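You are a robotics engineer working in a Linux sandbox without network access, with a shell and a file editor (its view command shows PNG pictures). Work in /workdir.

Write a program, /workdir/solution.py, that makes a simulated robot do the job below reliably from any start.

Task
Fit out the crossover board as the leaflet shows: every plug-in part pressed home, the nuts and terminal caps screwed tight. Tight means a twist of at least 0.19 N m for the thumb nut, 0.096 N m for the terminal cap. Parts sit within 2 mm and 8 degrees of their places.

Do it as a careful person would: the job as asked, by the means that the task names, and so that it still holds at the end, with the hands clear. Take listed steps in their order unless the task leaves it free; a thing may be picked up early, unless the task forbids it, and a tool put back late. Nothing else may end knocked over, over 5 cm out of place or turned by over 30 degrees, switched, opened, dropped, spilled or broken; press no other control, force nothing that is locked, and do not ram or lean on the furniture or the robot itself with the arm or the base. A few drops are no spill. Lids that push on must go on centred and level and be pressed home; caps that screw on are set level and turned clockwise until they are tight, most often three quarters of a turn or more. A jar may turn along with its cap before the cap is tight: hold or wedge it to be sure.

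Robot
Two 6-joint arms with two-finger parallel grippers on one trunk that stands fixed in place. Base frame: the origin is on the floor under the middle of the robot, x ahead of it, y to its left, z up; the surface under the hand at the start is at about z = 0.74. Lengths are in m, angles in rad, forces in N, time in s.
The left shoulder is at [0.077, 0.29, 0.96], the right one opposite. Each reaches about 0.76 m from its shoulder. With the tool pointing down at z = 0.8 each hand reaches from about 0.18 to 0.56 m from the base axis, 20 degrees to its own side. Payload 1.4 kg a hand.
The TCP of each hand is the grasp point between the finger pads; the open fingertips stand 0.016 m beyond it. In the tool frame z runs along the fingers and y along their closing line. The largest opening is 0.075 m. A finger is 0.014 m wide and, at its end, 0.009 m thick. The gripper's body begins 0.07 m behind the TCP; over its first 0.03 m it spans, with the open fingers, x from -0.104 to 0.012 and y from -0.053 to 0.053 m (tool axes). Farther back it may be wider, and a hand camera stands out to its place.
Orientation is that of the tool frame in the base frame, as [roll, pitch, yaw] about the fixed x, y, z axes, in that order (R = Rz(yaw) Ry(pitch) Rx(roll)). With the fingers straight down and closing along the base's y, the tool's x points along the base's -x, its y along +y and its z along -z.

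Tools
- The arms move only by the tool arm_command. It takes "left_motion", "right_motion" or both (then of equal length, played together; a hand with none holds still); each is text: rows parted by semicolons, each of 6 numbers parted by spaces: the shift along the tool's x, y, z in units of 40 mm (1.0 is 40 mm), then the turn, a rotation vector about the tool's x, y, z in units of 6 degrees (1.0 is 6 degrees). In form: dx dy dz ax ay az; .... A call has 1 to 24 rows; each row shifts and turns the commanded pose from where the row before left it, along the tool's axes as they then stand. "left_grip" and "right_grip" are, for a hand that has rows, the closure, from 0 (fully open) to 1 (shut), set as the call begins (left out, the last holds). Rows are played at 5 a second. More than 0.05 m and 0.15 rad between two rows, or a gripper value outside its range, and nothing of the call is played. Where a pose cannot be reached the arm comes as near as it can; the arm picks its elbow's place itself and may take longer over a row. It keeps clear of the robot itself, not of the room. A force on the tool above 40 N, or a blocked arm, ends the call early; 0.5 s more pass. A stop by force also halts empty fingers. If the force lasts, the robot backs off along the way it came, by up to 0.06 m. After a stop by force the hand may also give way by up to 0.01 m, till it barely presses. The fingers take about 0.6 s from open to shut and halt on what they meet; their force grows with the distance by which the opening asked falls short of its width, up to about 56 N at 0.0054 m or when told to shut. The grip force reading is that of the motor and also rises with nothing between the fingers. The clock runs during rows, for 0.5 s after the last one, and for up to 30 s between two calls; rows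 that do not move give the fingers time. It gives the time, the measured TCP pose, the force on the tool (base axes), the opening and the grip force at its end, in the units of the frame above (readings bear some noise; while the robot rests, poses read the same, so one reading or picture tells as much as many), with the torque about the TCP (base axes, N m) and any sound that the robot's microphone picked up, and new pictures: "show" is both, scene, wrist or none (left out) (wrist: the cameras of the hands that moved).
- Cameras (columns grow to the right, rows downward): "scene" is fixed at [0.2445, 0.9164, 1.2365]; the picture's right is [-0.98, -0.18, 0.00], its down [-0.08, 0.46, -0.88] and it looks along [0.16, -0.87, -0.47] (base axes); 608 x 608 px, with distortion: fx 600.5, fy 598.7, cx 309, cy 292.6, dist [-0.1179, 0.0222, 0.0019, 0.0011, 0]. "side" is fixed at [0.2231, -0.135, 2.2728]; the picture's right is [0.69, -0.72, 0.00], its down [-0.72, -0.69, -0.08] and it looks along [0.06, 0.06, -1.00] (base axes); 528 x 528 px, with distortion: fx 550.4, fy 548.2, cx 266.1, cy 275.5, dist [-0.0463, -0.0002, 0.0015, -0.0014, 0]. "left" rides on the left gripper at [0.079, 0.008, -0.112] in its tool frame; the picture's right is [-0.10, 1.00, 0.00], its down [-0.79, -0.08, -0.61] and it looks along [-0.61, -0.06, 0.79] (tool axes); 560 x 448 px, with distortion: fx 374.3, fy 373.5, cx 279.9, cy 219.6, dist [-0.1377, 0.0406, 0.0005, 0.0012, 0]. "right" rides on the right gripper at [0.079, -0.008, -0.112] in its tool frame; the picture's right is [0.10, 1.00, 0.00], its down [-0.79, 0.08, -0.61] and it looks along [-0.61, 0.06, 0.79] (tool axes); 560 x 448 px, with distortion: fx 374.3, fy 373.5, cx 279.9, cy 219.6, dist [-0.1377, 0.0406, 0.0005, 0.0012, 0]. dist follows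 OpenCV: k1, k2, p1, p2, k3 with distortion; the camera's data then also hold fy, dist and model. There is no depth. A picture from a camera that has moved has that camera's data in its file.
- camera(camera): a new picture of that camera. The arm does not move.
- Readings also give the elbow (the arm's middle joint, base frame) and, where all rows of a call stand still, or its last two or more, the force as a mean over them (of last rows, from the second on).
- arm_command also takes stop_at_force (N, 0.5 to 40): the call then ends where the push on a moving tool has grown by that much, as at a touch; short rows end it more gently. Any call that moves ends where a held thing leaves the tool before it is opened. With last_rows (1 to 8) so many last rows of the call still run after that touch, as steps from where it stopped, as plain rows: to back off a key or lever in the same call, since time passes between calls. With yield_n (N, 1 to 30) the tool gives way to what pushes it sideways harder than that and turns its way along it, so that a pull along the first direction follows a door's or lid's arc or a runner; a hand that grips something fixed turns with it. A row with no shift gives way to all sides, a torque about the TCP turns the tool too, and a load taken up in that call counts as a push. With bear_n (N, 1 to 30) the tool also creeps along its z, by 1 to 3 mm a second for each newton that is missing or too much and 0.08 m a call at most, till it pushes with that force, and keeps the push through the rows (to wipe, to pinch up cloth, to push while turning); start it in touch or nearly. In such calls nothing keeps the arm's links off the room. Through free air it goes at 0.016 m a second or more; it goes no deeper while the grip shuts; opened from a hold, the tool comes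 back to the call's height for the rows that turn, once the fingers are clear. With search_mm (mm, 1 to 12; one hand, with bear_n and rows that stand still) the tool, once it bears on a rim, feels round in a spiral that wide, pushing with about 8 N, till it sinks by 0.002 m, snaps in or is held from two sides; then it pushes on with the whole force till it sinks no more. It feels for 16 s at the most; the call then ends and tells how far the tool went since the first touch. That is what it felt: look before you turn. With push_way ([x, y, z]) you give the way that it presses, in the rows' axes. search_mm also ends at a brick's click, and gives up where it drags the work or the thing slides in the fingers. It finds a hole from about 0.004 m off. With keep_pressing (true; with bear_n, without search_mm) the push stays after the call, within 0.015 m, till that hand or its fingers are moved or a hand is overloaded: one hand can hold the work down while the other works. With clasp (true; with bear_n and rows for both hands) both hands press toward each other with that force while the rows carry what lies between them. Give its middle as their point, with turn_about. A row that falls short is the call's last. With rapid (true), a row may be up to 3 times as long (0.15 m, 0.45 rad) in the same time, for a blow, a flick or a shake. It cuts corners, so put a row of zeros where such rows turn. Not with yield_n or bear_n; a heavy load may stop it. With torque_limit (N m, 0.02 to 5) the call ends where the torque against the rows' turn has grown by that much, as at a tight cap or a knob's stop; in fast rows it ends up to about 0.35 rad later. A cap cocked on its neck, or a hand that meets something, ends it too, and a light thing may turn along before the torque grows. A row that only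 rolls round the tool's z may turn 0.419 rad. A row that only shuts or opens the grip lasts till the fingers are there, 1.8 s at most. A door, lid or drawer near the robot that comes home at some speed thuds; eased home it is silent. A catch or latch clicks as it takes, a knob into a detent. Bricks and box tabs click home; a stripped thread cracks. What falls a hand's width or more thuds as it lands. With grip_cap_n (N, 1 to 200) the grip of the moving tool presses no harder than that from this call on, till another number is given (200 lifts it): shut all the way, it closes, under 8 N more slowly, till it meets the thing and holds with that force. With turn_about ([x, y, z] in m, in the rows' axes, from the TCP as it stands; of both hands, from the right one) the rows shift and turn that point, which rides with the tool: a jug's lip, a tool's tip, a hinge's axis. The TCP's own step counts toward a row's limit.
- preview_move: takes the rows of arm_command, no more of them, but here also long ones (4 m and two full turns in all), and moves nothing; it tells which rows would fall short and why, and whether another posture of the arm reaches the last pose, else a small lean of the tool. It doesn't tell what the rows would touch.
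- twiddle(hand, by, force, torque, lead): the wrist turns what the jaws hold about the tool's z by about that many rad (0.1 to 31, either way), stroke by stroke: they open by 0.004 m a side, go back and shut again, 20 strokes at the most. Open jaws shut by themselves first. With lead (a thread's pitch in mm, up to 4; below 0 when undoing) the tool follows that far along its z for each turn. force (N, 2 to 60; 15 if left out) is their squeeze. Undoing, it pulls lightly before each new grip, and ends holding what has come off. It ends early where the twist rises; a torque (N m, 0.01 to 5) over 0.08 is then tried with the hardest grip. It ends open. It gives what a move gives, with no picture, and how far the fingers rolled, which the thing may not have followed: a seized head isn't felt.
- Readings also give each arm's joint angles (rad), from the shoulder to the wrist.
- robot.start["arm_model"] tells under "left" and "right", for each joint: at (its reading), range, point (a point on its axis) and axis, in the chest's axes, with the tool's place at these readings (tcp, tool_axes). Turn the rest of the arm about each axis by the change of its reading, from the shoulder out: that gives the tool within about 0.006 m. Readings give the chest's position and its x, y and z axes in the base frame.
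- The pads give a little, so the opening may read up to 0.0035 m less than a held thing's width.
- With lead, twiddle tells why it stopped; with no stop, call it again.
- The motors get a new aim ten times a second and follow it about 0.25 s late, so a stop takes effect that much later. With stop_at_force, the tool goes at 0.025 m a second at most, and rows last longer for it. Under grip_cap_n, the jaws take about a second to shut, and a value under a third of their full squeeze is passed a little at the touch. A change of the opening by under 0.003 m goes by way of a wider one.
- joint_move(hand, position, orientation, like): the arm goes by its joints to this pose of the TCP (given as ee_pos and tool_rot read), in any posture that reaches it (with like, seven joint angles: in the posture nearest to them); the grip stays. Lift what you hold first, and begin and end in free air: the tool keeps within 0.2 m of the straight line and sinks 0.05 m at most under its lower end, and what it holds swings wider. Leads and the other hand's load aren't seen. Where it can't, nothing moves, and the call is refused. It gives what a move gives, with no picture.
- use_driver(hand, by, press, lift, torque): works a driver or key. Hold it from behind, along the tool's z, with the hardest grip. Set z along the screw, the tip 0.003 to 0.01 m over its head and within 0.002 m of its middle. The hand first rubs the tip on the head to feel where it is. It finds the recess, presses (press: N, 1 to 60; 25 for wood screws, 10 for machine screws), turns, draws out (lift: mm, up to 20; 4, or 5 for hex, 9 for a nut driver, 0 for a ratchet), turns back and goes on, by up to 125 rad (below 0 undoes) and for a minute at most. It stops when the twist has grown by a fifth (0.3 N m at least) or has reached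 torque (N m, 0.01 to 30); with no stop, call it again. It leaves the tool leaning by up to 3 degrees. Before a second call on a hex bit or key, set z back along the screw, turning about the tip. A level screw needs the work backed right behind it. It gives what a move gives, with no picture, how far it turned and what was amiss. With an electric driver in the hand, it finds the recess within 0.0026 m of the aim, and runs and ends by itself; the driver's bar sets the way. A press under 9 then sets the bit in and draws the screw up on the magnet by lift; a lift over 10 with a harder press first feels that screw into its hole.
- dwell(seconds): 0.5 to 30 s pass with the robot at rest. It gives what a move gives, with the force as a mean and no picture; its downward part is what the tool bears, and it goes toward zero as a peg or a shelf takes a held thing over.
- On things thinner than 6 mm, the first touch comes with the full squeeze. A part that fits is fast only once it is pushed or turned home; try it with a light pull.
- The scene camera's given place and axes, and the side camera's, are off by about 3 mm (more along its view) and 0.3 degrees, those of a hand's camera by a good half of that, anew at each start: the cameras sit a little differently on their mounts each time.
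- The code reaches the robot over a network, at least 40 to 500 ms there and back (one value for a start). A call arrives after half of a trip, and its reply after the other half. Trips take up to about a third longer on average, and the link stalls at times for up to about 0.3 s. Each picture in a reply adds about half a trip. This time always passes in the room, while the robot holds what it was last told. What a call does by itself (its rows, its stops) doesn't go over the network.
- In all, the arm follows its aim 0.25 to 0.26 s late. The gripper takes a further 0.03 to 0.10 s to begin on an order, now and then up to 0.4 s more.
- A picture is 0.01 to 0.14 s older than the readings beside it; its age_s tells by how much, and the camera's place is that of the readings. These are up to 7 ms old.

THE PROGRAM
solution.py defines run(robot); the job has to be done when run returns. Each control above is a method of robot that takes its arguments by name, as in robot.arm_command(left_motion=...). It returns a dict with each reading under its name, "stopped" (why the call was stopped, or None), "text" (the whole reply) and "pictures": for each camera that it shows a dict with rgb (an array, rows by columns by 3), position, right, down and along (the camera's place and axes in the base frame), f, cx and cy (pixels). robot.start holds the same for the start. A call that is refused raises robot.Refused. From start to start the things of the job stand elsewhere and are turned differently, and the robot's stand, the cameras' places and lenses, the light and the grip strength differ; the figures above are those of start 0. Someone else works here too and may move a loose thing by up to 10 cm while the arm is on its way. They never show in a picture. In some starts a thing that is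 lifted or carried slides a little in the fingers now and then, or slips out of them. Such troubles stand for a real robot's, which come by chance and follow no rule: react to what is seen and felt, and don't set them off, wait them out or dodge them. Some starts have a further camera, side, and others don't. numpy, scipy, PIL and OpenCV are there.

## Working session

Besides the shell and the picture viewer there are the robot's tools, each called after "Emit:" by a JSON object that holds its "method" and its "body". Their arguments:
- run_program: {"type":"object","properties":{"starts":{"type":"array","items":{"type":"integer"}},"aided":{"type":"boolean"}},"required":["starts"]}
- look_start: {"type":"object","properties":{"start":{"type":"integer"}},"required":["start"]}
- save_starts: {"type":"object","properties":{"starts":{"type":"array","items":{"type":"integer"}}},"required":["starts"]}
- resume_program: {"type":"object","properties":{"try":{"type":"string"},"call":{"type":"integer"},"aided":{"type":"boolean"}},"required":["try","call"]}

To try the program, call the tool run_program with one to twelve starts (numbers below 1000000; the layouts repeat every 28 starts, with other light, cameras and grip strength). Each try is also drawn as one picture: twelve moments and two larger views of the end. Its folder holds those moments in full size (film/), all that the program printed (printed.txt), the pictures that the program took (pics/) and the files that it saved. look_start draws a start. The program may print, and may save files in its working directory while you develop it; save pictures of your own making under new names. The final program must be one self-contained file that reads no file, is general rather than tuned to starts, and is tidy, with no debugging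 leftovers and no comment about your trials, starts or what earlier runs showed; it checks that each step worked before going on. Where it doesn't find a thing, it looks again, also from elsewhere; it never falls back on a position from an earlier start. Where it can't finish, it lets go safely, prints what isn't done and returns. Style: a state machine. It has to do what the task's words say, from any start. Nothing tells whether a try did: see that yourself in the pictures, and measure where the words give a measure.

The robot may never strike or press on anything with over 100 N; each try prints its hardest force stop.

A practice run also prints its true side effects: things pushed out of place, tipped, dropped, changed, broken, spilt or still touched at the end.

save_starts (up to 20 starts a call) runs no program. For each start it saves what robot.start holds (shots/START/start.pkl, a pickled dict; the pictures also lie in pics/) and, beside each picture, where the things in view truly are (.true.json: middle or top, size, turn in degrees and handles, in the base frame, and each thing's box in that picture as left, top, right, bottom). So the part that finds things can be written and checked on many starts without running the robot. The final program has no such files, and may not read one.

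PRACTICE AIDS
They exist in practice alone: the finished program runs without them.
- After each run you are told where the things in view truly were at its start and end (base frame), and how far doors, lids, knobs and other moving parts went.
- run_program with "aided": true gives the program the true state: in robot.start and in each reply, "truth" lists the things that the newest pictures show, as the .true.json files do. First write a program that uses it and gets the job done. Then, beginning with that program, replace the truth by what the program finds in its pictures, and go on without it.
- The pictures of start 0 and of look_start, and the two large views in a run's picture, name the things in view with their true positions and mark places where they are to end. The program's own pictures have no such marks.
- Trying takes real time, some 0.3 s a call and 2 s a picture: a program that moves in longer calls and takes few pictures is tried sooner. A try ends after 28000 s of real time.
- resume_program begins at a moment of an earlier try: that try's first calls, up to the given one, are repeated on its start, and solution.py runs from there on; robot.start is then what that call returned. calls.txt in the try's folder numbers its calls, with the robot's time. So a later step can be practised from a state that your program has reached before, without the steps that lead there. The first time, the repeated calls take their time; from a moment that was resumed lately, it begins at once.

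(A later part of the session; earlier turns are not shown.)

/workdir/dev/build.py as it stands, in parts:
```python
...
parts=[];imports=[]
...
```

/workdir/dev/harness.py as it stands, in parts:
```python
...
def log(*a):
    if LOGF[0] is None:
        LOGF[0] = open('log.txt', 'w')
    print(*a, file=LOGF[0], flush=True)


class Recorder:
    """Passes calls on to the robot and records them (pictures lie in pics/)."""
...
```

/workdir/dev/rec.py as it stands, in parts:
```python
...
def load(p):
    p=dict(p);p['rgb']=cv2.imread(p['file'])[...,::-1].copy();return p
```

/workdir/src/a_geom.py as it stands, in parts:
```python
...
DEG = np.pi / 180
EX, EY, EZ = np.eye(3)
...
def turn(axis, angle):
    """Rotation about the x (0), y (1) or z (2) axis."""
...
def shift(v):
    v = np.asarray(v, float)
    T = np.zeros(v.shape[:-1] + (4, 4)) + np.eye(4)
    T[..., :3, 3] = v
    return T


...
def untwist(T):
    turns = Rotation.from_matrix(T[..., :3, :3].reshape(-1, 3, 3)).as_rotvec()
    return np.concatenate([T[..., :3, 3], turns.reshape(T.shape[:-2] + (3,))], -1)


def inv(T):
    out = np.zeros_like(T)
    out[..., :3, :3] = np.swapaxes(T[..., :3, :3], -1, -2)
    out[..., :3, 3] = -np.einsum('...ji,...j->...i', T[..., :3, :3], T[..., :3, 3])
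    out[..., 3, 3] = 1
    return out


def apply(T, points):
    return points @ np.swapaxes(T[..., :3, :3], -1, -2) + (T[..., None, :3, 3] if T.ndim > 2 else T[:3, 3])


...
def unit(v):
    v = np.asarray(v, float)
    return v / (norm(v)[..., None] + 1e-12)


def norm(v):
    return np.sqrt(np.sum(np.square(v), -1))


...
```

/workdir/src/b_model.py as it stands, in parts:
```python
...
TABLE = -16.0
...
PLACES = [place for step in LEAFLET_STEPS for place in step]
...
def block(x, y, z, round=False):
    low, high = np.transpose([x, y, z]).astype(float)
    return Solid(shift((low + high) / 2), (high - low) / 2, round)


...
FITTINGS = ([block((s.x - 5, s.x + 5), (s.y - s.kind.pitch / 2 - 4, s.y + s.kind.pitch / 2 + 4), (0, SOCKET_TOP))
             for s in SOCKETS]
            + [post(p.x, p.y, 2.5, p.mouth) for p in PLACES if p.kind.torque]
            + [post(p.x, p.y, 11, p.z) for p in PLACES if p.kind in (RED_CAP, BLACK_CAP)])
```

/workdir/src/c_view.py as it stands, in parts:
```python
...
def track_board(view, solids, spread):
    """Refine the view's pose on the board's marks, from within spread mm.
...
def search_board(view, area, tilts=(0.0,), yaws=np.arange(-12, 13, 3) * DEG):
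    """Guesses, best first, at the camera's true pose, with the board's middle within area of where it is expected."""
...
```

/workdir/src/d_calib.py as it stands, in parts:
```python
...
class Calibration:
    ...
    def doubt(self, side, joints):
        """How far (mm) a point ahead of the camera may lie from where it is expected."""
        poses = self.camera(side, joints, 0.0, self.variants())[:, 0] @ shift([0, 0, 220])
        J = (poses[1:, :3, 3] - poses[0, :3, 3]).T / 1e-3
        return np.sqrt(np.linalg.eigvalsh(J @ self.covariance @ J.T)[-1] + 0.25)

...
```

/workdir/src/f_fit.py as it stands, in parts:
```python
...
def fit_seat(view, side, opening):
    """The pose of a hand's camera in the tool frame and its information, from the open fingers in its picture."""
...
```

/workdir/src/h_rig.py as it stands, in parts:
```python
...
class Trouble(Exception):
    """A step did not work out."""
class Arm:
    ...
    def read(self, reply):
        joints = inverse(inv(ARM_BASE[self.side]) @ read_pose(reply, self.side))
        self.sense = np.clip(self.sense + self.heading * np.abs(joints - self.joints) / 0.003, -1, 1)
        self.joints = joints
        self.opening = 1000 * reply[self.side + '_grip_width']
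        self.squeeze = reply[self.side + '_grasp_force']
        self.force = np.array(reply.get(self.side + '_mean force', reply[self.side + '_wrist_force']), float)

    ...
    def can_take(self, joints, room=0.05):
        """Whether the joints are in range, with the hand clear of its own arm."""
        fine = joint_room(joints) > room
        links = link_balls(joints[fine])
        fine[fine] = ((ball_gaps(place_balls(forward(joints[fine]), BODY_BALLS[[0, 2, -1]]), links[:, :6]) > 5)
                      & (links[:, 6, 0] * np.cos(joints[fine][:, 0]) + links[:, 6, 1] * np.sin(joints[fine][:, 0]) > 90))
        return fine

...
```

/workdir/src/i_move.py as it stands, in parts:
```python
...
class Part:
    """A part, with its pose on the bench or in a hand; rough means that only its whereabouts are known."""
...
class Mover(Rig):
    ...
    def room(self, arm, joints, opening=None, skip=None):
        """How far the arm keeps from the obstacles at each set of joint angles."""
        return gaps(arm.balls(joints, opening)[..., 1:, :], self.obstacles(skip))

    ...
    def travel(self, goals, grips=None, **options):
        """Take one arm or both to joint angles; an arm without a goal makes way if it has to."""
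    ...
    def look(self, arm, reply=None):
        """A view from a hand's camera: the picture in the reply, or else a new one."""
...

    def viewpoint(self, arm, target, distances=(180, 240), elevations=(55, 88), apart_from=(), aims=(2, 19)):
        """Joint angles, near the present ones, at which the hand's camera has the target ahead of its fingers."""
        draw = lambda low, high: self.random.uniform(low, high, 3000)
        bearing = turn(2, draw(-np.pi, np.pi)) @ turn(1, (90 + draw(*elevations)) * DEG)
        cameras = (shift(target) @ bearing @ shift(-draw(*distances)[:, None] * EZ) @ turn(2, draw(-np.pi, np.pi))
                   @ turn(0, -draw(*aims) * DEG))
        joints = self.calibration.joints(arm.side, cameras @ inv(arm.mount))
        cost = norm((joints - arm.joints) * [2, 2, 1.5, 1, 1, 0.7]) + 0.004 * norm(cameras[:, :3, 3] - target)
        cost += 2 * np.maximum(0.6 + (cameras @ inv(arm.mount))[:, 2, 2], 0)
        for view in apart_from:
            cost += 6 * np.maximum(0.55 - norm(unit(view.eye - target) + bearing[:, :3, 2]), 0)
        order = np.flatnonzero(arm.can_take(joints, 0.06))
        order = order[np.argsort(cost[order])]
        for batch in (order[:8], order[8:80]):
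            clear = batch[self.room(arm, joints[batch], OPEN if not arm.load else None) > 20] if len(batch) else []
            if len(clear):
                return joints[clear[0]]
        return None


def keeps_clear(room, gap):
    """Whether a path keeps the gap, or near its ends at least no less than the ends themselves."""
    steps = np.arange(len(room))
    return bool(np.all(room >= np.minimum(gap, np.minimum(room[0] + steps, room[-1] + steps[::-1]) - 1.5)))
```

```bash
cd /workdir; cat src/j_grasp.py; cat dev/harness.py dev/build.py dev/rec.py dev/fake.py dev/t11.py dev/t2.py dev/mont.py dev/cam.py dev/data.py
```

```text
from i_move import *


# ------------------------------------------------------------------- grasps
# A grasp is the tool's pose in the part's frame.

APPROACH = 42.0
MARGINS = (7.0, 4.5, 3.0)


class Grasps:
    """A set of grasps of one kind of part, each with the width held and a cost."""

    def __init__(self, kind, poses, cost=None):
        self.kind, self.poses = kind, poses
        self.width = np.full(len(poses), float(kind.size[0])) if kind.round else np.abs(poses[:, :3, 1]) @ kind.size
        self.cost = np.zeros(len(poses)) if cost is None else cost

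    def __len__(self):
        return len(self.poses)

    def __getitem__(self, which):
        return Grasps(self.kind, self.poses[which], self.cost[which])

    def best(self, count):
        return self[np.argsort(self.cost)[:count]]

    def firmness(self):
        """The area (mm2) of the part's flank that lies well inside the pads."""
        half = self.kind.half
        up, across = np.linspace(-0.95, 0.95, 12), np.linspace(-0.9, 0.9, 1 if self.kind.round else 8)
        breadth = np.full(len(self), 5.0) if self.kind.round else half[:2].sum() - self.width / 2
        sideways = np.cross(self.poses[:, :3, 1], EZ) * (breadth * (not self.kind.round))[:, None]
        points = (up[:, None, None] * half[2] * EZ + across[:, None] * sideways[:, None, None]).reshape(len(self), -1, 3)
        x, _, z = np.moveaxis(apply(inv(self.poses), points), -1, 0)
        depth = np.min([7 - np.abs(x), FINGER_TIP - z, z + 8], 0)
        return np.clip(depth / 3, 0, 1).mean(1) * 4 * half[2] * breadth


def grasp_family(kind, closings, approach, tilts, offsets, depth_step):
    """Grasps that close along the given axes and come from near the given direction, all in the part's frame."""
    reach = norm(kind.half)
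    places = shift([[x, 0, z] for x in offsets for z in np.arange(-reach - 12, reach - 8, depth_step)])
    turns = np.array([frame(np.cross(closing, approach), approach - closing * (closing @ approach), np.zeros(3))
                      for closing in closings])
    grasps = Grasps(kind, ((turns[:, None] @ turn(1, np.array(tilts) * DEG))[:, :, None] @ places).reshape(-1, 4, 4))
    firmness = grasps.firmness()
    grasps.cost = 60 / (firmness + 1)
    return grasps[firmness > 24]


def closing_axes(kind, count=12):
    angles = np.arange(count if kind.round else 4) * 2 * np.pi / (count if kind.round else 4)
    return np.stack([np.cos(angles), np.sin(angles), 0 * angles], -1)


def per_direction(grasps, count):
    """The cheapest few grasps for each direction of the tool."""
    order = np.argsort(grasps.cost, kind='stable')
    _, group = np.unique(np.round(grasps.poses[order, :3, 1:3].reshape(-1, 6), 2) + 0.0, axis=0, return_inverse=True)
    same = group.ravel()[:, None] == np.arange(group.max(initial=0) + 1)
    return order[np.sum(np.cumsum(same, 0) * same, 1) <= count]


def hands_apart(kind, grasp, others):
    """How far two hands keep from each other when the part goes from the grasp to each of the others."""
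    width = Grasps(kind, grasp[None]).width[0]
    relative = inv(grasp) @ others.poses
    room = np.full(len(others), -1.0)
    for taken in np.unique(others.width.round()):
        which = np.flatnonzero(others.width.round() == taken)
        gap = np.full(len(which), np.inf)
        for giver, taker, back in ((width, taken + 2 * MARGINS[1], 0), (width + 2 * MARGINS[2], taken, 0),
                                   (width, taken + 2 * MARGINS[1], 15), (width + 2 * MARGINS[2], taken, -15)):
            live = gap > 1
            poses = shift([0, 0, -min(back, 0)]) @ relative[which[live]] @ shift([0, 0, -max(back, 0)])
            gap[live] = np.minimum(gap[live], np.minimum(
                hand_gaps(place_balls(poses, hand_balls(taker)), np.eye(4), giver),
                hand_gaps(place_balls(inv(poses), hand_balls(giver)), np.eye(4), taker)))
        room[which] = gap
    return room


class Planner(Mover):
    """Chooses how to take a part, and how to pass it between the hands until one can fit it."""

    def posture_cost(self, arm, tools, lift):
        """What speaks against each tool pose, which has to be in reach also when lifted; infinite if out of reach."""
        joints = self.calibration.joints(arm.side, np.stack([tools, lift @ tools]))
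        fine = arm.can_take(joints[0], 0.03) & (joint_room(joints[1]) > 0.03)
        return np.where(fine, 0.04 / np.maximum(joint_room(joints).min(0), 0.01), np.inf), joints[0]

    def hand_room(self, tools, openings, obstacles):
        """How far the hand keeps from the obstacles on its way in; only the fingertips may go down to the table."""
        balls = np.array([hand_balls(opening) for opening in openings]).reshape(len(tools), -1, 4)
        room = np.full(len(tools), np.inf)
        for back in (0, 8, 20):
            balls_there = np.concatenate([apply(tools @ shift([0, 0, -back]), balls[..., :3]), balls[..., 3:]], -1)
            balls_there[..., 3] += np.clip(0.08 * (6 - balls[..., 2]), 0, 6)
            room = np.minimum(room, gaps(balls_there, obstacles[1:], 8.0))
            room = np.minimum(room, 5 * gaps(balls_there, obstacles[:1], 2.0))
        return room

    def sift(self, arm, grasps, pose, lift, margins, skip):
        """The grasps of a part at this pose that the arm can take, with their costs and the fingers' margins."""
        tools = pose @ grasps.poses
        tips = apply(tools, np.array([[-6, 0, FINGER_TIP], [6, 0, FINGER_TIP]]))
        grasps = grasps[(tips[..., 2].min(1) > TABLE + 0.5) & (tools[:, 2, 2] < -0.6)]
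        tools = pose @ grasps.poses
        grasps.cost = grasps.cost + self.posture_cost(arm, tools, lift)[0] + 5 * (1 + tools[:, 2, 2])
        grasps = grasps[np.isfinite(grasps.cost)]
        grasps = grasps[per_direction(grasps, 14)].best(500)
        margin, obstacles = np.zeros(len(grasps)), self.obstacles(skip)
        for each in margins:
            open_ = np.flatnonzero(margin == 0)
            if len(open_):
                room = self.hand_room(pose @ grasps.poses[open_], np.minimum(grasps.width[open_] + 2 * each, OPEN), obstacles)
                margin[open_[room > 1]] = each
                grasps.cost[open_[room > 1]] += 0.8 / room[room > 1] + 2 / each
        grasps, margin = grasps[margin > 0], margin[margin > 0]
        if len(grasps):
            joints = self.calibration.joints(arm.side, pose @ grasps.poses)
            clear = gaps(arm.links(joints)[:, 1:], obstacles) > 8
            grasps, margin = grasps[clear], margin[clear]
        order = np.argsort(grasps.cost)
        return grasps[order], margin[order]

    def pick_grasps(self, arm, part):
        kind, down = part.kind, -part.pose[2, :3]
        if kind.round and abs(down[2]) < 0.8:
            closings = np.outer([1, -1], unit(np.cross(down, EZ)))
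        else:
            closings = [axis for axis in closing_axes(kind, 24) if abs(axis @ down) < 0.6]
        offsets = (-9, -6, -3, 0, 3, 6, 9) if kind.pitch and len(closings) < 5 else (0,)
        grasps = grasp_family(kind, closings, down, range(-40, 41, 10), offsets, 1.0)
        return self.sift(arm, grasps, part.pose, shift([0, 0, 30]), MARGINS, part)

    def fitting_grasps(self, arm, place):
        """Grasps with which the arm can put a plug-in part into its socket, either way round."""
        kind = place.kind
        grasps = grasp_family(kind, closing_axes(kind), -EZ, (-35, -25, -12, 0, 12, 25, 35), (-4, 0, 4), 2.5)
        grasps = grasps[apply(grasps.poses, FINGER_POINTS)[..., 2].min(1) > 2.5 - kind.half[2]]
        pressed = apply(grasps.poses, np.array([[0, 0, 8.0]]))[:, 0]
        grasps.cost += 0.01 * norm(pressed[:, :2]) ** 2
        grasps = self.sift(arm, grasps, place.pose, shift([0, 0, 30]), MARGINS[2:], None)[0].best(70)
        return Grasps(kind, np.concatenate([grasps.poses, turn(2, np.pi) @ grasps.poses]), np.tile(grasps.cost, 2))

    def meeting(self, giver, grasp, taken):
        """Joint angles at which the giver offers the part, and at which the taker waits to close in; or None."""
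        taker = self.other(giver)
        middle = apply(self.calibration.arms['base'], np.array([0, 0, 0.0]))[1]
        spots = self.random.uniform([-70, middle - 130, 75], [70, middle + 130, 230], (6000, 3))
        parts = twist(np.c_[spots, Rotation.random(6000, self.random).as_rotvec()])
        parts = parts[((parts @ grasp)[:, 2, 2] < 0.35) & ((parts @ taken)[:, 2, 2] < 0.35)]
        cost, stands = 0.002 * parts[:, 2, 3], []
        for arm, tools in ((giver, parts @ grasp), (taker, parts @ taken)):
            joints = self.calibration.joints(arm.side, np.stack([tools, tools @ shift([0, 0, -APPROACH])]))
            room = joint_room(joints).min(0)
            cost += np.where(room > 0.08, 0.08 / np.maximum(room, 0.08) + 0.15 * norm(joints[0] - arm.joints), np.inf)
            stands.append(joints)
        best = np.argsort(cost)[:16]
        best = best[np.isfinite(cost[best])]
        if not len(best):
            return None
        give, take, wait = stands[0][0, best], stands[1][0, best], stands[1][1, best]
        fine = giver.can_take(give) & taker.can_take(take) & (ball_gaps(giver.links(give), taker.links(take)) > 20)
        for arm, joints in ((giver, give), (giver, stands[0][1, best]), (taker, take), (taker, wait)):
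            fine &= self.room(arm, joints) > 20
        fine &= hand_gaps(giver.links(give), taker.tool(take), 40) > 15
        fine &= hand_gaps(taker.links(take), giver.tool(give), 40) > 15
        return (give[fine][0], wait[fine][0]) if fine.any() else None

    def takers(self, giver, kind, grasp, choices, count):
        """The best of the choices that the other hand can take over from the giver's grasp, with their costs."""
        choices = choices[choices.poses[:, :3, 2] @ grasp[:3, 2] < 0.45]
        room = hands_apart(kind, grasp, choices)
        choices.cost = choices.cost + 4 / np.maximum(room, 0.1)
        choices = choices[room > 2]
        choices = choices[per_direction(choices, 1)].best(count)
        for taken, cost in zip(choices.poses, choices.cost):
            if self.meeting(giver, grasp, taken):
                yield taken, cost

    def next_grasp(self, giver, kind, grasp, fitting, twice):
        """The grasp with which the other hand should take the part, and the cost of the way on from there."""
        taker = self.other(giver)
        if not twice:
            return next(self.takers(giver, kind, grasp, fitting[taker], 6), (None, np.inf))
        best = (None, np.inf)
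        for taken, cost in islice(self.takers(giver, kind, grasp, passing_grasps(kind), 30), 12):
            if cost + 3 + fitting[giver].cost.min(initial=np.inf) < best[1]:
                total = cost + 3 + self.next_grasp(taker, kind, taken, fitting, False)[1]
                best = (taken, total) if total < best[1] else best
        return best


@lru_cache(None)
def passing_grasps(kind):
    """Grasps from all sides, for a hand that only holds a part between two others."""
    families = [grasp_family(kind, closing_axes(kind, 8), -EZ, range(0, 360, 22), (-7, -3.5, 0, 3.5, 7), 3.0)]
    grasps = families[0]
    grasps = grasps[(grasps.cost < 1.2) & (grasps.poses[:, 2, 2] > -0.5)]
    grasps.cost = grasps.cost + np.random.default_rng(0).uniform(0, 0.6, len(grasps))
    return grasps[per_direction(grasps, 9)]
import pickle
import time
import traceback
import sys
import numpy as np
np.set_printoptions(precision=2, suppress=True, linewidth=200)
LOGF = [None]


def log(*a):
    if LOGF[0] is None:
        LOGF[0] = open('log.txt', 'w')
    print(*a, file=LOGF[0], flush=True)


class Recorder:
    """Passes calls on to the robot and records them (pictures lie in pics/)."""

    def __init__(self, robot):
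        self._robot = robot
        self.start = robot.start
        self.Refused = robot.Refused
        self.count = 0
        self.last = robot.start
        self._file = open('calls.pkl', 'wb')
        self._save('start', {}, robot.start)

    def _save(self, name, args, reply):
        if isinstance(reply, dict):
            reply = dict(reply)
            reply['pictures'] = {k: {a: b for a, b in p.items() if a != 'rgb'} for k, p in reply.get('pictures', {}).items()}
        pickle.dump((name, args, reply), self._file)
        self._file.flush()

    def __getattr__(self, name):
        def call(**args):
            try:
                reply = getattr(self._robot, name)(**args)
            except self._robot.Refused as e:
                self._save(name, args, 'REFUSED ' + str(e))
                log('REFUSED', name, e)
                raise
            self.count += 1
            self.last = reply
            self._save(name, args, reply)
            return reply
        return call
import sys,re,glob,os
os.chdir('/workdir')
files=sorted(glob.glob('src/[a-z]_*.py'))
args=sys.argv[1:]
upto=[a for a in args if len(a)==1]
if upto: files=[f for f in files if f[4]<=upto[0]]
extra=[a for a in args if len(a)>1]
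parts=[];imports=[]
head=open('src/head.txt').read() if os.path.exists('src/head.txt') else ''
for f in files+extra:
    body=[]
    for line in open(f).read().splitlines():
        if re.match(r'from ([a-z]_\w+|harness) import \*',line): continue
        if re.match(r'(import|from) ',line):
            if line not in imports: imports.append(line)
            continue
        body.append(line)
    parts.append('\n'.join(body).strip('\n'))
std=[l for l in imports if not re.search('numpy|cv2|scipy',l)];ext=[l for l in imports if l not in std]
key=lambda l:(l.startswith('from'),l)
open('solution.py','w').write(head+'\n'.join(sorted(std,key=key))+'\n\n'+'\n'.join(sorted(ext,key=key))+'\n\n'+'\n\n\n'.join(parts)+'\n')
compile(open('solution.py').read(),'solution.py','exec')
print(len(open('solution.py').read().splitlines()),'lines')
import pickle,glob,cv2,os,numpy as np
def rundir(r):
    g=glob.glob(f'/workdir/runs/{r}');return g[0]
def calls(r,pictures=True):
    d=rundir(r);out=[];f=open(d+'/calls.pkl','rb')
    while True:
        try: out.append(pickle.load(f))
        except EOFError: break
    if pictures:
        files={}
        for p in sorted(glob.glob(d+'/pics/*.png'),key=lambda p:int(os.path.basename(p).split('_')[0])): files.setdefault(p[:-4].rsplit('_',1)[1],[]).append(p)
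        for n,a,rep in out:
            if isinstance(rep,dict):
                for k,p in rep['pictures'].items(): p['file']=files[k].pop(0)
    return out
def load(p):
    p=dict(p);p['rgb']=cv2.imread(p['file'])[...,::-1].copy();return p
import sys;sys.path.insert(0,'/workdir/src')
from j_grasp import *
import pickle,time,json
np.set_printoptions(precision=2,suppress=True,linewidth=200)
class Fake:
    def __init__(s,n): s.start=pickle.load(open(f'/workdir/shots/{n}/start.pkl','rb'))
KINDS={p.kind.name:p.kind for p in PLACES}
def setboard(m,B):
    c=m.calibration;c.state[:3]=(np.array(B)-c.USUAL[:3])/c.SPREAD[:3];c.arms=c.unpack(c.state)
from fake import *
m=Planner(Fake(0));setboard(m,[385,-31,756]);L,R=m.arms
for place in SOCKETS:
    t=time.time();fit={a:m.fitting_grasps(a,place) for a in m.arms};t1=time.time()-t
    part=Part(place.kind,shift([120,300,TABLE+place.kind.half[0]])@turn(2,np.random.rand()*6.28)@turn(1,np.pi/2))
    t=time.time();picks,margin=m.pick_grasps(L,part);t2=time.time()-t
    print(place.kind.name,[(len(f),f.cost.min(initial=99).round(2)) for f in fit.values()],round(t1,2),len(picks),picks.cost[:3],margin[:3],round(t2,2))
    for k in (0,4,10):
      for twice in (False,True):
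        t=time.time();g,c=m.next_grasp(L,place.kind,picks.poses[k],fit,twice)
        print('   ',picks.poses[k][:3,3],picks.poses[k][:3,2],twice,round(c,2),None if g is None else (g[:3,3],g[:3,1],g[:3,2],hands_apart(place.kind,picks.poses[k],Grasps(place.kind,g[None]))),round(time.time()-t,2))
import sys;sys.path.insert(0,'../src')
from d_calib import *
from rec import *
import time
np.set_printoptions(precision=2,suppress=True,linewidth=200)
C=calls('006_start0');M=pickle.load(open('ba3.pkl','rb'))[1];pickle.dump(M,open('masks.pkl','wb'))
cal=Calibration();views=[];prev={}
for k,(n,a,r) in enumerate(C):
    if 'clock' not in r: continue
    for h in SIDES:
        q=inverse(inv(ARM_BASE[h])@read_pose(r,h))
        s=prev[h][1] if h in prev else np.zeros(6)
        if h in prev: s=np.clip(s+(q-prev[h][0])/0.003,-1,1)
        prev[h]=(q,s)
        if h in r['pictures']: views.append((k,h,load(r['pictures'][h]),q,s,r))
done=set()
for rnd in range(3):
  for i,(k,h,p,q,s,r) in enumerate(views):
    if i in done: continue
    v=View(p,cal.camera(h,q,s));v.free=1-M[h];d=cal.doubt(h,q);t=time.time()
    if not v.sees(v.project(PRINT_LINES[:,0])).sum()>25: continue
    res=None
    if d>4:
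        if k>0 and rnd==0 and v.pose[2,2]>-0.7: continue
        for g in search_board(v,min(3*d,120),np.array([-5,-2.5,0,2.5,5])*DEG)[:3]:
            v.pose=g;res=track_board(v,FITTINGS,8)
            if res: break
    else: res=track_board(v,FITTINGS,2*d)
    if res and res[2]>20:
        e=untwist(inv(cal.camera(h,q,s)@PIVOT)@res[0]@PIVOT);cal.add(h,q,s,res[0],res[1]);cal.fit(3);done.add(i)
        print(k,h,round(d,1),res[2:],e[:3],e[3:]/DEG,round(time.time()-t,2))
for h in SIDES: print(np.sqrt((cal.misfits(h,None)**2).mean(1)))
v=cal.USUAL+cal.state*cal.SPREAD;print(v[:4],v[4:7],v[7:16]/DEG,v[28:31],v[34:37],v[37:46]/DEG,v[58:61])
pickle.dump((cal,views),open('t2.pkl','wb'))
import sys,cv2,numpy as np
def mont(files,out,cols=3,scale=1.0,crop=None):
    ims=[]
    for f in files:
        im=cv2.imread(f) if isinstance(f,str) else f
        if crop: im=im[crop[1]:crop[3],crop[0]:crop[2]]
        if scale!=1: im=cv2.resize(im,None,fx=scale,fy=scale,interpolation=cv2.INTER_CUBIC if scale>1 else cv2.INTER_AREA)
        im=im.copy()
        if isinstance(f,str): cv2.putText(im,f.split('/')[-1][:-4],(3,14),0,0.5,(0,255,255),1)
        ims.append(im)
    h=max(i.shape[0] for i in ims);w=max(i.shape[1] for i in ims)
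    rows=(len(ims)+cols-1)//cols
    o=np.zeros((rows*h,min(cols,len(ims))*w,3),np.uint8)
    for k,i in enumerate(ims): o[k//cols*h:k//cols*h+i.shape[0],k%cols*w:k%cols*w+i.shape[1]]=i
    cv2.imwrite(out,o)
if __name__=='__main__':
    import argparse
    a=argparse.ArgumentParser();a.add_argument('f',nargs='+');a.add_argument('-c',type=int,default=3);a.add_argument('-s',type=float,default=1);a.add_argument('-o',default='/workdir/dev/t.png');a.add_argument('--crop',type=int,nargs=4)
    a=a.parse_args();mont(a.f,a.o,a.c,a.s,a.crop)
import numpy as np, cv2, pickle, json
def load(s): return pickle.load(open(f'/workdir/shots/{s}/start.pkl','rb'))
def camR(p): return np.array([p['right'],p['down'],p['along']],float)
def proj(p,X,R=None,C=None):
    R=camR(p) if R is None else R; C=np.array(p['position']) if C is None else C
    c=(np.asarray(X)-C)@R.T
    x=c[...,0]/c[...,2];y=c[...,1]/c[...,2]
    k1,k2,p1,p2,k3=p['dist'];r2=x*x+y*y
    g=1+k1*r2+k2*r2*r2
    u=p['f']*(x*g+2*p1*x*y+p2*(r2+2*x*x))+p['cx'];v=p['fy']*(y*g+p1*(r2+2*y*y)+2*p2*x*y)+p['cy']
    bad=(c[...,2]<=0.005)|(r2>1.5)
    return np.stack([np.where(bad,-1e3,u),np.where(bad,-1e3,v)],-1)
def ortho(p,x0,x1,y0,y1,z,res,R=None,C=None):
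    xs=np.arange(x1,x0,-res);ys=np.arange(y1,y0,-res)
    X=np.stack(np.broadcast_arrays(xs[:,None],ys[None,:],z),-1)
    uv=proj(p,X,R,C).astype(np.float32)
    return cv2.remap(p['rgb'],uv[...,0],uv[...,1],cv2.INTER_CUBIC)
def loadpic(f):
    p=json.load(open(f[:-4]+'.json'));p['rgb']=cv2.imread(f)[...,::-1].copy();return p
import pickle,numpy as np
def runlog(r): return pickle.load(open(f'/workdir/runs/{r}/log.pkl','rb'))
def pics(r):
    d=runlog(r);out=[]
    for h in ('left','right'):
        for e in d[h]:
            if h in e['r']['pictures']: out.append((h,e['r']['pictures'][h],e['r']))
    return d,out
```

View /workdir/start0/pics/000_scene.png

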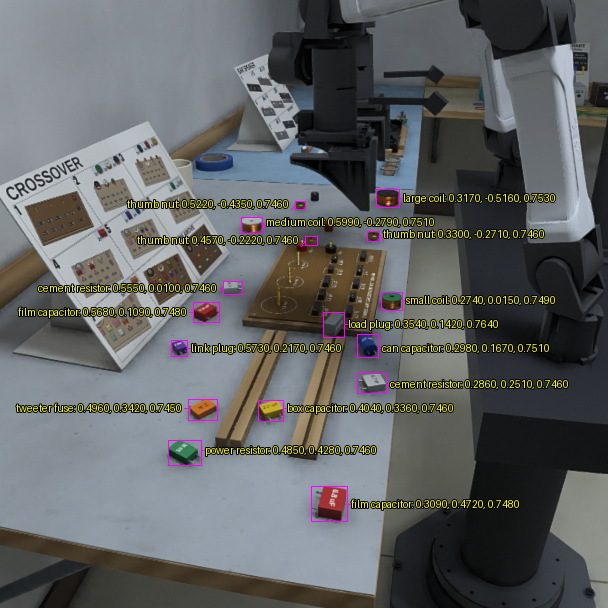

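```bash
cd /workdir; cat dev/exp1.py; ls shots/0 shots/0/pics; python -c "
import json
d=json.load(open('shots/0/pics/000_side.true.json')) if __import__('os').path.exists('shots/0/pics/000_side.true.json') else None
print(json.dumps(d)[:3000])"; ls runs/006_start0 runs/006_start0/pics | head -60
```

```text
from harness import *
ARM_BASE = {'left': shift([60, 300, 960]), 'right': shift([60, -300, 960])}
def read_pose(r, h):
    T = shift(1000 * np.array(r[h + '_ee_pos'])); T[:3, :3] = Rotation.from_euler('xyz', r[h + '_tool_rot']).as_matrix(); return T
class Q:
    def __init__(s, robot):
        s.robot = robot; s.aim = {h: inverse(inv(ARM_BASE[h]) @ read_pose(robot.start, h)) for h in ARM_BASE}; s.q = dict(s.aim)
    def ik(s, h, T): return inverse(inv(ARM_BASE[h]) @ T)
    def go(s, targets, grips={}, n=None, hold=0, **kw):
        if n is None:
            n = 1
            while True:
                ok = True
                for h, q in targets.items():
                    T = forward(np.linspace(s.aim[h], q, n + 1)); d = untwist(inv(T[:-1]) @ T[1:])
                    ok &= norm(d[:, :3]).max() < 40 and norm(d[:, 3:]).max() < 0.13
                if ok: break
                n += 1
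        rows = {}
        for h, q in targets.items():
            T = forward(np.linspace(s.aim[h], q, n + 1)); rows[h] = np.vstack([untwist(inv(T[:-1]) @ T[1:]) / np.repeat([40, 6 * DEG], 3), np.zeros((hold, 6))]); s.aim[h] = q
        for k in range(0, n + hold, 24):
            a = {h + '_motion': ';'.join(' '.join('%.6f' % v for v in r) for r in rows[h][k:k + 24]) for h in rows}
            a.update({h + '_grip': g for h, g in grips.items()})
            r = s.robot.arm_command(**a, **{a: b for a, b in kw.items() if a != 'show' or k + 24 >= n + hold})
            if r['stopped']: log('STOP', r['text']); break
        for h in ARM_BASE: s.q[h] = s.ik(h, read_pose(r, h))
        return r
def run(robot):
    robot = Recorder(robot); m = Q(robot)
    r = robot.preview_move(left_motion='0 0 0 0 0 0'); log(r['text'])
    q0 = {'left': m.ik('left', downward([420, 120, 860], -0.4)), 'right': m.ik('right', downward([330, -250, 850], 0.9))}
    m.go(q0)
    for step, count, hold in ((0.003, 10, 0), (-0.003, 14, 0), (0.006, 8, 0), (-0.012, 5, 0), (0.0015, 22, 0)):
        for i in range(count):
            r = m.go({h: m.aim[h] + step for h in q0}, hold=hold)
            log(step, *[(m.aim[h] - q0[h])[:1] * 1e3 for h in q0], *[(m.q[h] - q0[h]) * 1e3 for h in q0])
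        r = m.go({h: m.aim[h] for h in q0}, hold=8)
        log('wait', *[(m.q[h] - q0[h]) * 1e3 for h in q0])
    # gripper pictures: the left camera looks at the right gripper
    mount = frame([-0.0975, 0.9952, 0], [-0.6094, -0.0597, 0.7906], [79, 8, -112])
    rng = np.random.default_rng(1)
    m.go({'left': m.ik('left', downward([330, 200, 980], -0.3)), 'right': m.ik('right', downward([330, -200, 980], 0.3))})
    for view, (d, centre) in enumerate([([0, 1, 0], -40), ([0, -1, 0], -40), ([1, 0, 0], -40), ([-1, 0, 0], -40), ([0, 0, 1], -40), ([0.7, 0, 0.7], -20), ([-0.7, 0, 0.7], -20), ([0, 0.7, 0.7], -20), ([0.7, 0.7, 0], -40), ([-0.7, 0.7, 0], -40)]):
        d = unit(d); best = None
        Rr = twist(np.c_[np.zeros((60000, 3)), Rotation.random(60000, random_state=view).as_rotvec()])
        Rr[:, :3, 3] = rng.uniform([300, -150, 880], [450, 60, 1050], (60000, 3))
        qr = m.ik('right', Rr); ok = joint_room(qr) > 0.15; Rr = Rr[ok]; qr = qr[ok]
        cam = frame([0.3, 0.5, 0.7], -d, np.array([0, 0, centre]) + d * 260)
        Ll = Rr @ cam @ turn(2, rng.uniform(-np.pi, np.pi, len(Rr))) @ turn(0, -0.2) @ inv(mount)
        ql = m.ik('left', Ll)
        ok = (joint_room(ql) > 0.15) & (Ll[:, 1, 3] > Rr[:, 1, 3] + 60) & (Ll[:, 2, 3] > 900) & (Ll[:, 0, 3] < 480) & (Ll[:, 0, 3] > 250) & (Rr[:, 2, 2] < 0.3) & (Ll[:, 2, 2] < 0.2)
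        wl = apply(ARM_BASE['left'], arm_points(ql))[:, 3]; wr = apply(ARM_BASE['right'], arm_points(qr))[:, 3]
        ok &= (wl[:, 1] > wr[:, 1] + 220) & (wl[:, 2] > 950) & (wr[:, 2] > 920)
        log(view, ok.sum())
        if not ok.any(): continue
        look = (Ll @ mount)[:, 2, 2]
        i = np.argmin(np.where(ok, look * 2 + 0.2 * (abs(ql - m.aim['left']).sum(1) + abs(qr - m.aim['right']).sum(1)), 99))
        r = m.go({'left': ql[i], 'right': qr[i]}, grips={'right': 0, 'left': 0}, hold=2, show='wrist')
        log((m.q['left'] - ql[i]) * 1e3, (m.q['right'] - qr[i]) * 1e3)
        r = m.go({'left': ql[i], 'right': qr[i]}, grips={'right': 1}, hold=4, show='wrist')
        m.go({'left': m.ik('left', downward([330, 200, 1000], -0.3)), 'right': m.ik('right', downward([330, -200, 1000], 0.3))}, grips={'right': 0})
    for g in (0, 0.25, 0.5, 0.75, 0.9, 1):
        m.go({'left': m.ik('left', downward([330, 420, 900], 0))}, grips={'left': g}, hold=4, show='wrist')
shots/0:
pics
start.pkl

shots/0/pics:
000_left.json
000_left.png
000_left.true.json
000_right.json
000_right.png
000_right.true.json
000_scene.json
000_scene.png
000_scene.true.json
000_side.json
000_side.png
000_side.true.json
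{"time_s": 0.0, "things": [{"name": "large coil", "centre": [0.317, -0.516, 0.753], "size": [0.056, 0.056, 0.026], "yaw": -157.0, "tilt": 0, "foot_top_z": [0.74, 0.766], "box": [380, 382, 402, 404]}, {"name": "medium coil", "centre": [0.599, -0.279, 0.751], "size": [0.044, 0.044, 0.022], "yaw": -36.0, "tilt": 0, "foot_top_z": [0.74, 0.762], "box": [389, 251, 406, 268]}, {"name": "small coil", "centre": [0.274, 0.015, 0.749], "size": [0.034, 0.034, 0.018], "yaw": 57.0, "tilt": 0, "foot_top_z": [0.74, 0.758], "box": [234, 264, 246, 277]}, {"name": "film capacitor", "centre": [0.568, 0.109, 0.748], "size": [0.031, 0.016, 0.033], "yaw": -114.0, "tilt": 90, "foot_top_z": [0.74, 0.756], "box": [282, 165, 296, 179]}, {"name": "box capacitor", "centre": [0.404, 0.336, 0.746], "size": [0.026, 0.013, 0.028], "yaw": 35.0, "tilt": 90, "foot_top_z": [0.74, 0.753], "box": [185, 155, 196, 165]}, {"name": "film capacitor", "centre": [0.309, 0.472, 0.748], "size": [0.031, 0.016, 0.033], "yaw": -93.0, "tilt": 90, "foot_top_z": [0.74, 0.756], "box": [124, 145, 139, 160]}, {"name": "can capacitor", "centre": [0.298, 0.167, 0.751], "size": [0.022, 0.022, 0.04], "yaw": 23.0, "tilt": 90, "foot_top_z": [0.74, 0.762], "box": [199, 222, 215, 233]}, {"name": "cement resistor", "centre": [0.555, 0.01, 0.746], "size": [0.026, 0.012, 0.034], "yaw": 111.0, "tilt": 90, "foot_top_z": [0.74, 0.752], "box": [305, 193, 317, 207]}, {"name": "power resistor", "centre": [0.485, 0.428, 0.746], "size": [0.02, 0.012, 0.038], "yaw": 67.0, "tilt": 90, "foot_top_z": [0.74, 0.752], "box": [180, 113, 195, 123]}, {"name": "cement resistor", "centre": [0.286, 0.251, 0.746], "size": [0.026, 0.012, 0.034], "yaw": -66.0, "tilt": 90, "foot_top_z": [0.74, 0.752], "box": [175, 203, 188, 217]}, {"name": "tweeter fuse", "centre":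 [0.496, 0.342, 0.745], "size": [0.029, 0.01, 0.028], "yaw": -126.0, "tilt": 90, "foot_top_z": [0.74, 0.75], "box": [205, 131, 216, 142]}, {"name": "link plug", "centre": [0.573, 0.217, 0.746], "size": [0.016, 0.012, 0.03], "yaw": 45.0, "tilt": 90, "foot_top_z": [0.74, 0.752], "box": [256, 143, 267, 150]}, {"name": "load plug", "centre": [0.354, 0.142, 0.764], "size": [0.036, 0.018, 0.03], "yaw": -105.0, "tilt": 0, "foot_top_z": [0.749, 0.779]}, {"name": "thumb nut", "centre": [0.522, -0.435, 0.746], "size": [0.026, 0.026, 0.013], "yaw": 71.0, "tilt": 0, "foot_top_z": [0.74, 0.753], "box": [415, 314, 424, 323]}, {"name": "thumb nut", "centre": [0.33, -0.271, 0.746], "size": [0.026, 0.026, 0.013], "yaw": -98.0, "tilt": 0, "foot_top_z": [0.74, 0.753], "box": [324, 322, 334, 332]}, {"name": "thumb nut", "centre": [0.457, -0.222, 0.746], "size": [0.026, 0.026, 0.013], "yaw": 87.0, "tilt": 0, "foot_top_z": [0.74, 0.753], "box": [343, 277, 352, 287]}]}
runs/006_start0:
calls.pkl
calls.txt
film
film.png
log.txt
pics
printed.txt
solution.py

runs/006_start0/pics:
000_left.json
000_left.png
000_right.json
000_right.png
000_scene.json
000_scene.png
000_side.json
000_side.png
079_left.json
079_left.png
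079_right.json
079_right.png
081_left.json
081_left.png
081_right.json
081_right.png
086_left.json
086_left.png
086_right.json
086_right.png
087_left.json
087_left.png
087_right.json
087_right.png
090_left.json
090_left.png
090_right.json
090_right.png
091_left.json
091_left.png
091_right.json
091_right.png
094_left.json
094_left.png
094_right.json
094_right.png
096_left.json
096_left.png
096_right.json
096_right.png
099_left.json
099_left.png
099_right.json
099_right.png
100_left.json
100_left.png
100_right.json
100_right.png
103_left.json
```

```bash
cd /workdir; python - <<'E'
import re
s=open('src/i_move.py').read()
old=s[s.index("    def viewpoint(self"):s.index("def keeps_clear")]
new='''    def viewpoints(self, arm, target, distances=(180, 240), elevations=(55, 88), apart_from=(), aims=(2, 19), count=1):
        """Joint angles at which the hand's camera has the target ahead of its fingers, the nearest first."""
        draw = lambda low, high: self.random.uniform(low, high, 3000)
        bearing = turn(2, draw(-np.pi, np.pi)) @ turn(1, (90 + draw(*elevations)) * DEG)
        cameras = (shift(target) @ bearing @ shift(-draw(*distances)[:, None] * EZ) @ turn(2, draw(-np.pi, np.pi))
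                   @ turn(0, -draw(*aims) * DEG))
        joints = self.calibration.joints(arm.side, cameras @ inv(arm.mount))
        cost = norm((joints - arm.joints) * [2, 2, 1.5, 1, 1, 0.7]) + 0.004 * norm(cameras[:, :3, 3] - target)
        cost += 2 * np.maximum(0.6 + (cameras @ inv(arm.mount))[:, 2, 2], 0)
        for view in apart_from:
            cost += 6 * np.maximum(0.55 - norm(unit(view.eye - target) + bearing[:, :3, 2]), 0)
        order = np.flatnonzero(arm.can_take(joints, 0.06))
        order, found = order[np.argsort(cost[order])], []
        for batch in (order[:8], order[8:80]):
            if len(batch) and len(found) < count:
                found += list(joints[batch[self.room(arm, joints[batch], None if arm.load else OPEN) > 20]])
        return found[:count]

    def look_from(self, arm, joints):
        return self.look(arm, self.travel({arm: joints}, {} if arm.load else {arm: OPEN}, show='wrist'))


'''
s=s.replace(old,new)
open('src/i_move.py','w').write(s)
E
cat > src/k_see.py <<'E'
from j_grasp import *


# ------------------------------------------------------------------- looking

class Looker(Planner):
    """Finds the board, and measures the parts."""

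    def seat_cameras(self):
        for arm in self.arms:
            view = self.view(arm, self.robot.start['pictures'][arm.side])
            seat, support, information = fit_seat(view, arm.side, arm.opening)
            if support > 0.4:
                self.calibration.seats[arm.side] = (seat, np.linalg.cholesky(information).T)
        self.calibration.fit()

    def lock_on(self, arm):
        """Search a view from high above for the board, and take it as the arm's first sighting."""
        calibration, views = self.calibration, []
        for _ in range(4):
            for joints in self.viewpoints(arm, np.zeros(3), (300, 350), (55, 85), views, (8, 16)):
                views.append(self.view(arm, self.travel({arm: joints}, show='wrist')['pictures'][arm.side]))
                view, fits = views[-1], []
                area = min(3 * calibration.doubt(arm.side, arm.joints), 130)
                for view.pose in search_board(view, area, np.array([-5, -2.5, 0, 2.5, 5]) * DEG)[:4]:
                    fits.append(track_board(view, FITTINGS, 8) or (None, None, 0))
                pose, information, good = max(fits, key=lambda fit: fit[2])[:3]
                if good >= 40:
                    calibration.add(arm.side, arm.joints, arm.sense, pose, information)
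                    return calibration.fit(4)
        raise Trouble('the board is not to be found')

    def calibrate(self, arm, count):
        """Look at the board in the postures about which the least is known."""
        for _ in range(count):
            target = np.array([0, self.random.uniform(-70, 70), 0])
            choices = self.viewpoints(arm, target, (190, 260), (50, 88), count=40)
            if choices:
                doubts = np.array([self.calibration.doubt(arm.side, joints) for joints in choices])
                self.look_from(arm, choices[np.argmin(np.abs(doubts - 4))])
E
cat > dev/exp2.py <<'E'
from harness import *
KINDS = {p.kind.name: p.kind for p in PLACES}
def truths(m, reply):
    return [(KINDS[t['name']], apply(m.calibration.arms['base'], 1000 * np.array(t['centre'])), t) for t in reply['truth']['things'] if t['name'] in KINDS] if isinstance(reply['truth'], dict) else [(KINDS[t['name']], apply(m.calibration.arms['base'], 1000 * np.array(t['centre'])), t) for t in reply['truth'] if t['name'] in KINDS]
def run(robot):
    robot = Recorder(robot); m = Looker(robot); t0 = time.process_time()
    try:
        m.backdrop = [block((100, 500), (-450, 450), (TABLE, 150)), block((160, 500), (-450, 450), (TABLE, 260))]
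        m.seat_cameras(); log('seats', [untwist(inv(MOUNT[s]) @ v[0]) for s, v in m.calibration.seats.items()])
        learn = m.learn
        def learn2(arm, view, solids):
            before = view.pose; d = m.calibration.doubt(arm.side, arm.joints); ok = learn(arm, view, solids); e = untwist(inv(before @ PIVOT) @ view.pose @ PIVOT)
            log('  learn', robot.count, arm.side, round(d, 1), ok, e[:3], e[3:] / DEG); return ok
        m.learn = learn2
        for arm in m.arms:
            m.lock_on(arm); log('lock', arm.side, robot.count, (m.calibration.USUAL + m.calibration.state * m.calibration.SPREAD)[:4], time.process_time() - t0)
            m.calibrate(arm, 5)
        m.backdrop = [block((230, 500), (-450, 450), (TABLE, 260))]
        found = truths(m, robot.start); m.parts = [Part(k, shift(c), True) for k, c, t in found]
        out = []
        for part, (k, c, t) in sorted(zip(m.parts, found), key=lambda e: -e[1][1][1]):
            arm = m.arms[0] if apply(inv(m.calibration.arms['base']), c)[1] > 0 else m.arms[1]
            views = []
            m.backdrop = [block((max(c[0] + 10, 130), 500), (-450, 450), (TABLE, 100)), block((max(c[0] + 60, 180), 500), (-450, 450), (TABLE, 260))]
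            for i in range(2):
                js = m.viewpoints(arm, c, apart_from=views)
                if not js: log('no viewpoint', k.name, c); continue
                try: views.append(m.look_from(arm, js[0]))
                except Trouble as e: log('trouble', e); continue
                out.append((robot.count, arm.side, k.name, c, t, views[-1].pose, arm.joints, arm.sense))
                log(k.name, c, robot.count, robot.last['clock'], (arm.joints - js[0]) * 1e3, round(time.process_time() - t0, 1))
        pickle.dump((out, m.calibration.__dict__), open('views.pkl', 'wb'))
    except Exception:
        log(traceback.format_exc())
E
python dev/build.py k dev/harness.py dev/exp2.py
```

```text
1639 lines
```

Emit:
{"method": "run_program", "body": {"starts": [0,2,7], "aided": true}}

```text
start 0: the program ran to its end; ended at 102 s after 40 calls; force stops 0; side effects: none; picture: runs/007_start0/film.png
truly, at the start (base frame, m): large coil middle [0.317, -0.516, 0.753], turned -157.0 degrees; medium coil middle [0.599, -0.279, 0.751], turned -36.0 degrees; small coil middle [0.274, 0.015, 0.749], turned 57.0 degrees; film capacitor middle [0.568, 0.109, 0.748], turned -114.0 degrees; box capacitor middle [0.404, 0.336, 0.746], turned 35.0 degrees; film capacitor middle [0.309, 0.472, 0.748], turned -93.0 degrees; can capacitor middle [0.298, 0.167, 0.751], turned 23.0 degrees; cement resistor middle [0.555, 0.01, 0.746], turned 111.0 degrees; power resistor middle [0.485, 0.428, 0.746], turned 67.0 degrees; cement resistor middle [0.286, 0.251, 0.746], turned -66.0 degrees; tweeter fuse middle [0.496, 0.342, 0.745], turned -126.0 degrees; link plug middle [0.573, 0.217, 0.746], turned 45.0 degrees; load plug middle [0.354, 0.142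, 0.764], turned -105.0 degrees; thumb nut middle [0.522, -0.435, 0.746], turned 71.0 degrees; thumb nut middle [0.33, -0.271, 0.746], turned -98.0 degrees; thumb nut middle [0.457, -0.222, 0.746], turned 87.0 degrees
truly, at the end (base frame, m): large coil middle [0.317, -0.516, 0.753], turned -157.0 degrees; medium coil middle [0.599, -0.279, 0.751], turned -36.0 degrees; small coil middle [0.274, 0.015, 0.749], turned 57.0 degrees; film capacitor middle [0.568, 0.109, 0.748], turned -114.0 degrees; box capacitor middle [0.404, 0.336, 0.746], turned 35.0 degrees; film capacitor middle [0.309, 0.472, 0.748], turned -93.0 degrees; can capacitor middle [0.298, 0.167, 0.751], turned 23.0 degrees; cement resistor middle [0.555, 0.01, 0.746], turned 111.0 degrees; power resistor middle [0.485, 0.428, 0.746], turned 67.0 degrees; cement resistor middle [0.286, 0.251, 0.746], turned -66.0 degrees; tweeter fuse middle [0.496, 0.342, 0.745], turned -126.0 degrees; link plug middle [0.573, 0.217, 0.746], turned 45.0 degrees; load plug middle [0.354, 0.142, 0.764], turned -105.0 degrees; thumb nut middle [0.522, -0.435, 0.746], turned 71.0 degrees; thumb nut middle [0.33, -0.271, 0.746], turned -98.0 degrees; thumb nut middle [0.457, -0.222, 0.746], turned 87.0 degrees

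start 2: the program ran to its end; ended at 21 s after 10 calls; force stops 0; side effects: none; picture: runs/007_start2/film.png
truly, at the start (base frame, m): large coil middle [0.409, -0.268, 0.753], turned 164.0 degrees; medium coil middle [0.572, -0.288, 0.751], turned 22.0 degrees; small coil middle [0.502, -0.419, 0.749], turned -24.0 degrees; film capacitor middle [0.627, -0.078, 0.748], turned 13.0 degrees; box capacitor middle [0.395, 0.359, 0.746], turned 70.0 degrees; film capacitor middle [0.4, 0.501, 0.748], turned -164.0 degrees; can capacitor middle [0.608, 0.274, 0.751], turned -3.0 degrees; cement resistor middle [0.392, 0.298, 0.746], turned 131.0 degrees; power resistor middle [0.674, 0.361, 0.746], turned 142.0 degrees; cement resistor middle [0.499, 0.457, 0.746], turned 48.0 degrees; tweeter fuse middle [0.639, 0.185, 0.745], turned 25.0 degrees; link plug middle [0.501, 0.175, 0.746], turned 48.0 degrees; load plug middle [0.36, 0.121, 0.749], turned -84.0 degrees; thumb nut middle [0.456, -0.353, 0.746], turned -61.0 degrees; thumb nut middle [0.386, -0.506, 0.746], turned 79.0 degrees; thumb nut middle [0.577, -0.204, 0.746], turned 79.0 degrees
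truly, at the end (base frame, m): large coil middle [0.409, -0.268, 0.753], turned 164.0 degrees; medium coil middle [0.572, -0.288, 0.751], turned 22.0 degrees; small coil middle [0.502, -0.419, 0.749], turned -24.0 degrees; film capacitor middle [0.627, -0.078, 0.748], turned 13.0 degrees; box capacitor middle [0.395, 0.359, 0.746], turned 70.0 degrees; film capacitor middle [0.4, 0.501, 0.748], turned -164.0 degrees; can capacitor middle [0.608, 0.274, 0.751], turned -3.0 degrees; cement resistor middle [0.392, 0.298, 0.746], turned 131.0 degrees; power resistor middle [0.674, 0.361, 0.746], turned 142.0 degrees; cement resistor middle [0.499, 0.457, 0.746], turned 48.0 degrees; tweeter fuse middle [0.639, 0.185, 0.745], turned 25.0 degrees; link plug middle [0.501, 0.175, 0.746], turned 48.0 degrees; load plug middle [0.36, 0.121, 0.749], turned -84.0 degrees; thumb nut middle [0.456, -0.353, 0.746], turned -61.0 degrees; thumb nut middle [0.386, -0.506, 0.746], turned 79.0 degrees; thumb nut middle [0.577, -0.204, 0.746], turned 79.0 degrees

start 7: the program ran to its end; ended at 105 s after 39 calls; force stops 0; side effects: none; picture: runs/007_start7/film.png
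truly, at the start (base frame, m): large coil middle [0.457, -0.242, 0.753], turned 9.0 degrees; medium coil middle [0.656, -0.281, 0.751], turned 164.0 degrees; small coil middle [0.375, 0.022, 0.749], turned -68.0 degrees; film capacitor middle [0.666, 0.414, 0.748], turned 73.0 degrees; box capacitor middle [0.506, 0.325, 0.746], turned 177.0 degrees; film capacitor middle [0.607, 0.279, 0.748], turned 47.0 degrees; can capacitor middle [0.407, 0.204, 0.751], turned -131.0 degrees; cement resistor middle [0.622, 0.206, 0.746], turned 134.0 degrees; power resistor middle [0.709, 0.332, 0.746], turned 143.0 degrees; cement resistor middle [0.485, 0.245, 0.746], turned 97.0 degrees; tweeter fuse middle [0.391, 0.267, 0.745], turned -39.0 degrees; link plug middle [0.392, 0.452, 0.746], turned 165.0 degrees; load plug middle [0.498, 0.511, 0.749], turned 77.0 degrees; thumb nut middle [0.464, -0.424, 0.746], turned 127.0 degrees; thumb nut middle [0.619, -0.018, 0.746], turned 42.0 degrees; thumb nut middle [0.456, -0.153, 0.746], turned -163.0 degrees
truly, at the end (base frame, m): large coil middle [0.457, -0.242, 0.753], turned 9.0 degrees; medium coil middle [0.656, -0.281, 0.751], turned 164.0 degrees; small coil middle [0.375, 0.022, 0.749], turned -68.0 degrees; film capacitor middle [0.666, 0.414, 0.748], turned 73.0 degrees; box capacitor middle [0.506, 0.325, 0.746], turned 177.0 degrees; film capacitor middle [0.607, 0.279, 0.748], turned 47.0 degrees; can capacitor middle [0.407, 0.204, 0.751], turned -131.0 degrees; cement resistor middle [0.622, 0.206, 0.746], turned 134.0 degrees; power resistor middle [0.709, 0.332, 0.746], turned 143.0 degrees; cement resistor middle [0.485, 0.245, 0.746], turned 97.0 degrees; tweeter fuse middle [0.391, 0.267, 0.745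], turned -39.0 degrees; link plug middle [0.392, 0.452, 0.746], turned 165.0 degrees; load plug middle [0.498, 0.511, 0.749], turned 77.0 degrees; thumb nut middle [0.464, -0.424, 0.746], turned 127.0 degrees; thumb nut middle [0.619, -0.018, 0.746], turned 42.0 degrees; thumb nut middle [0.38, -0.165, 0.746], turned -167.0 degrees
```

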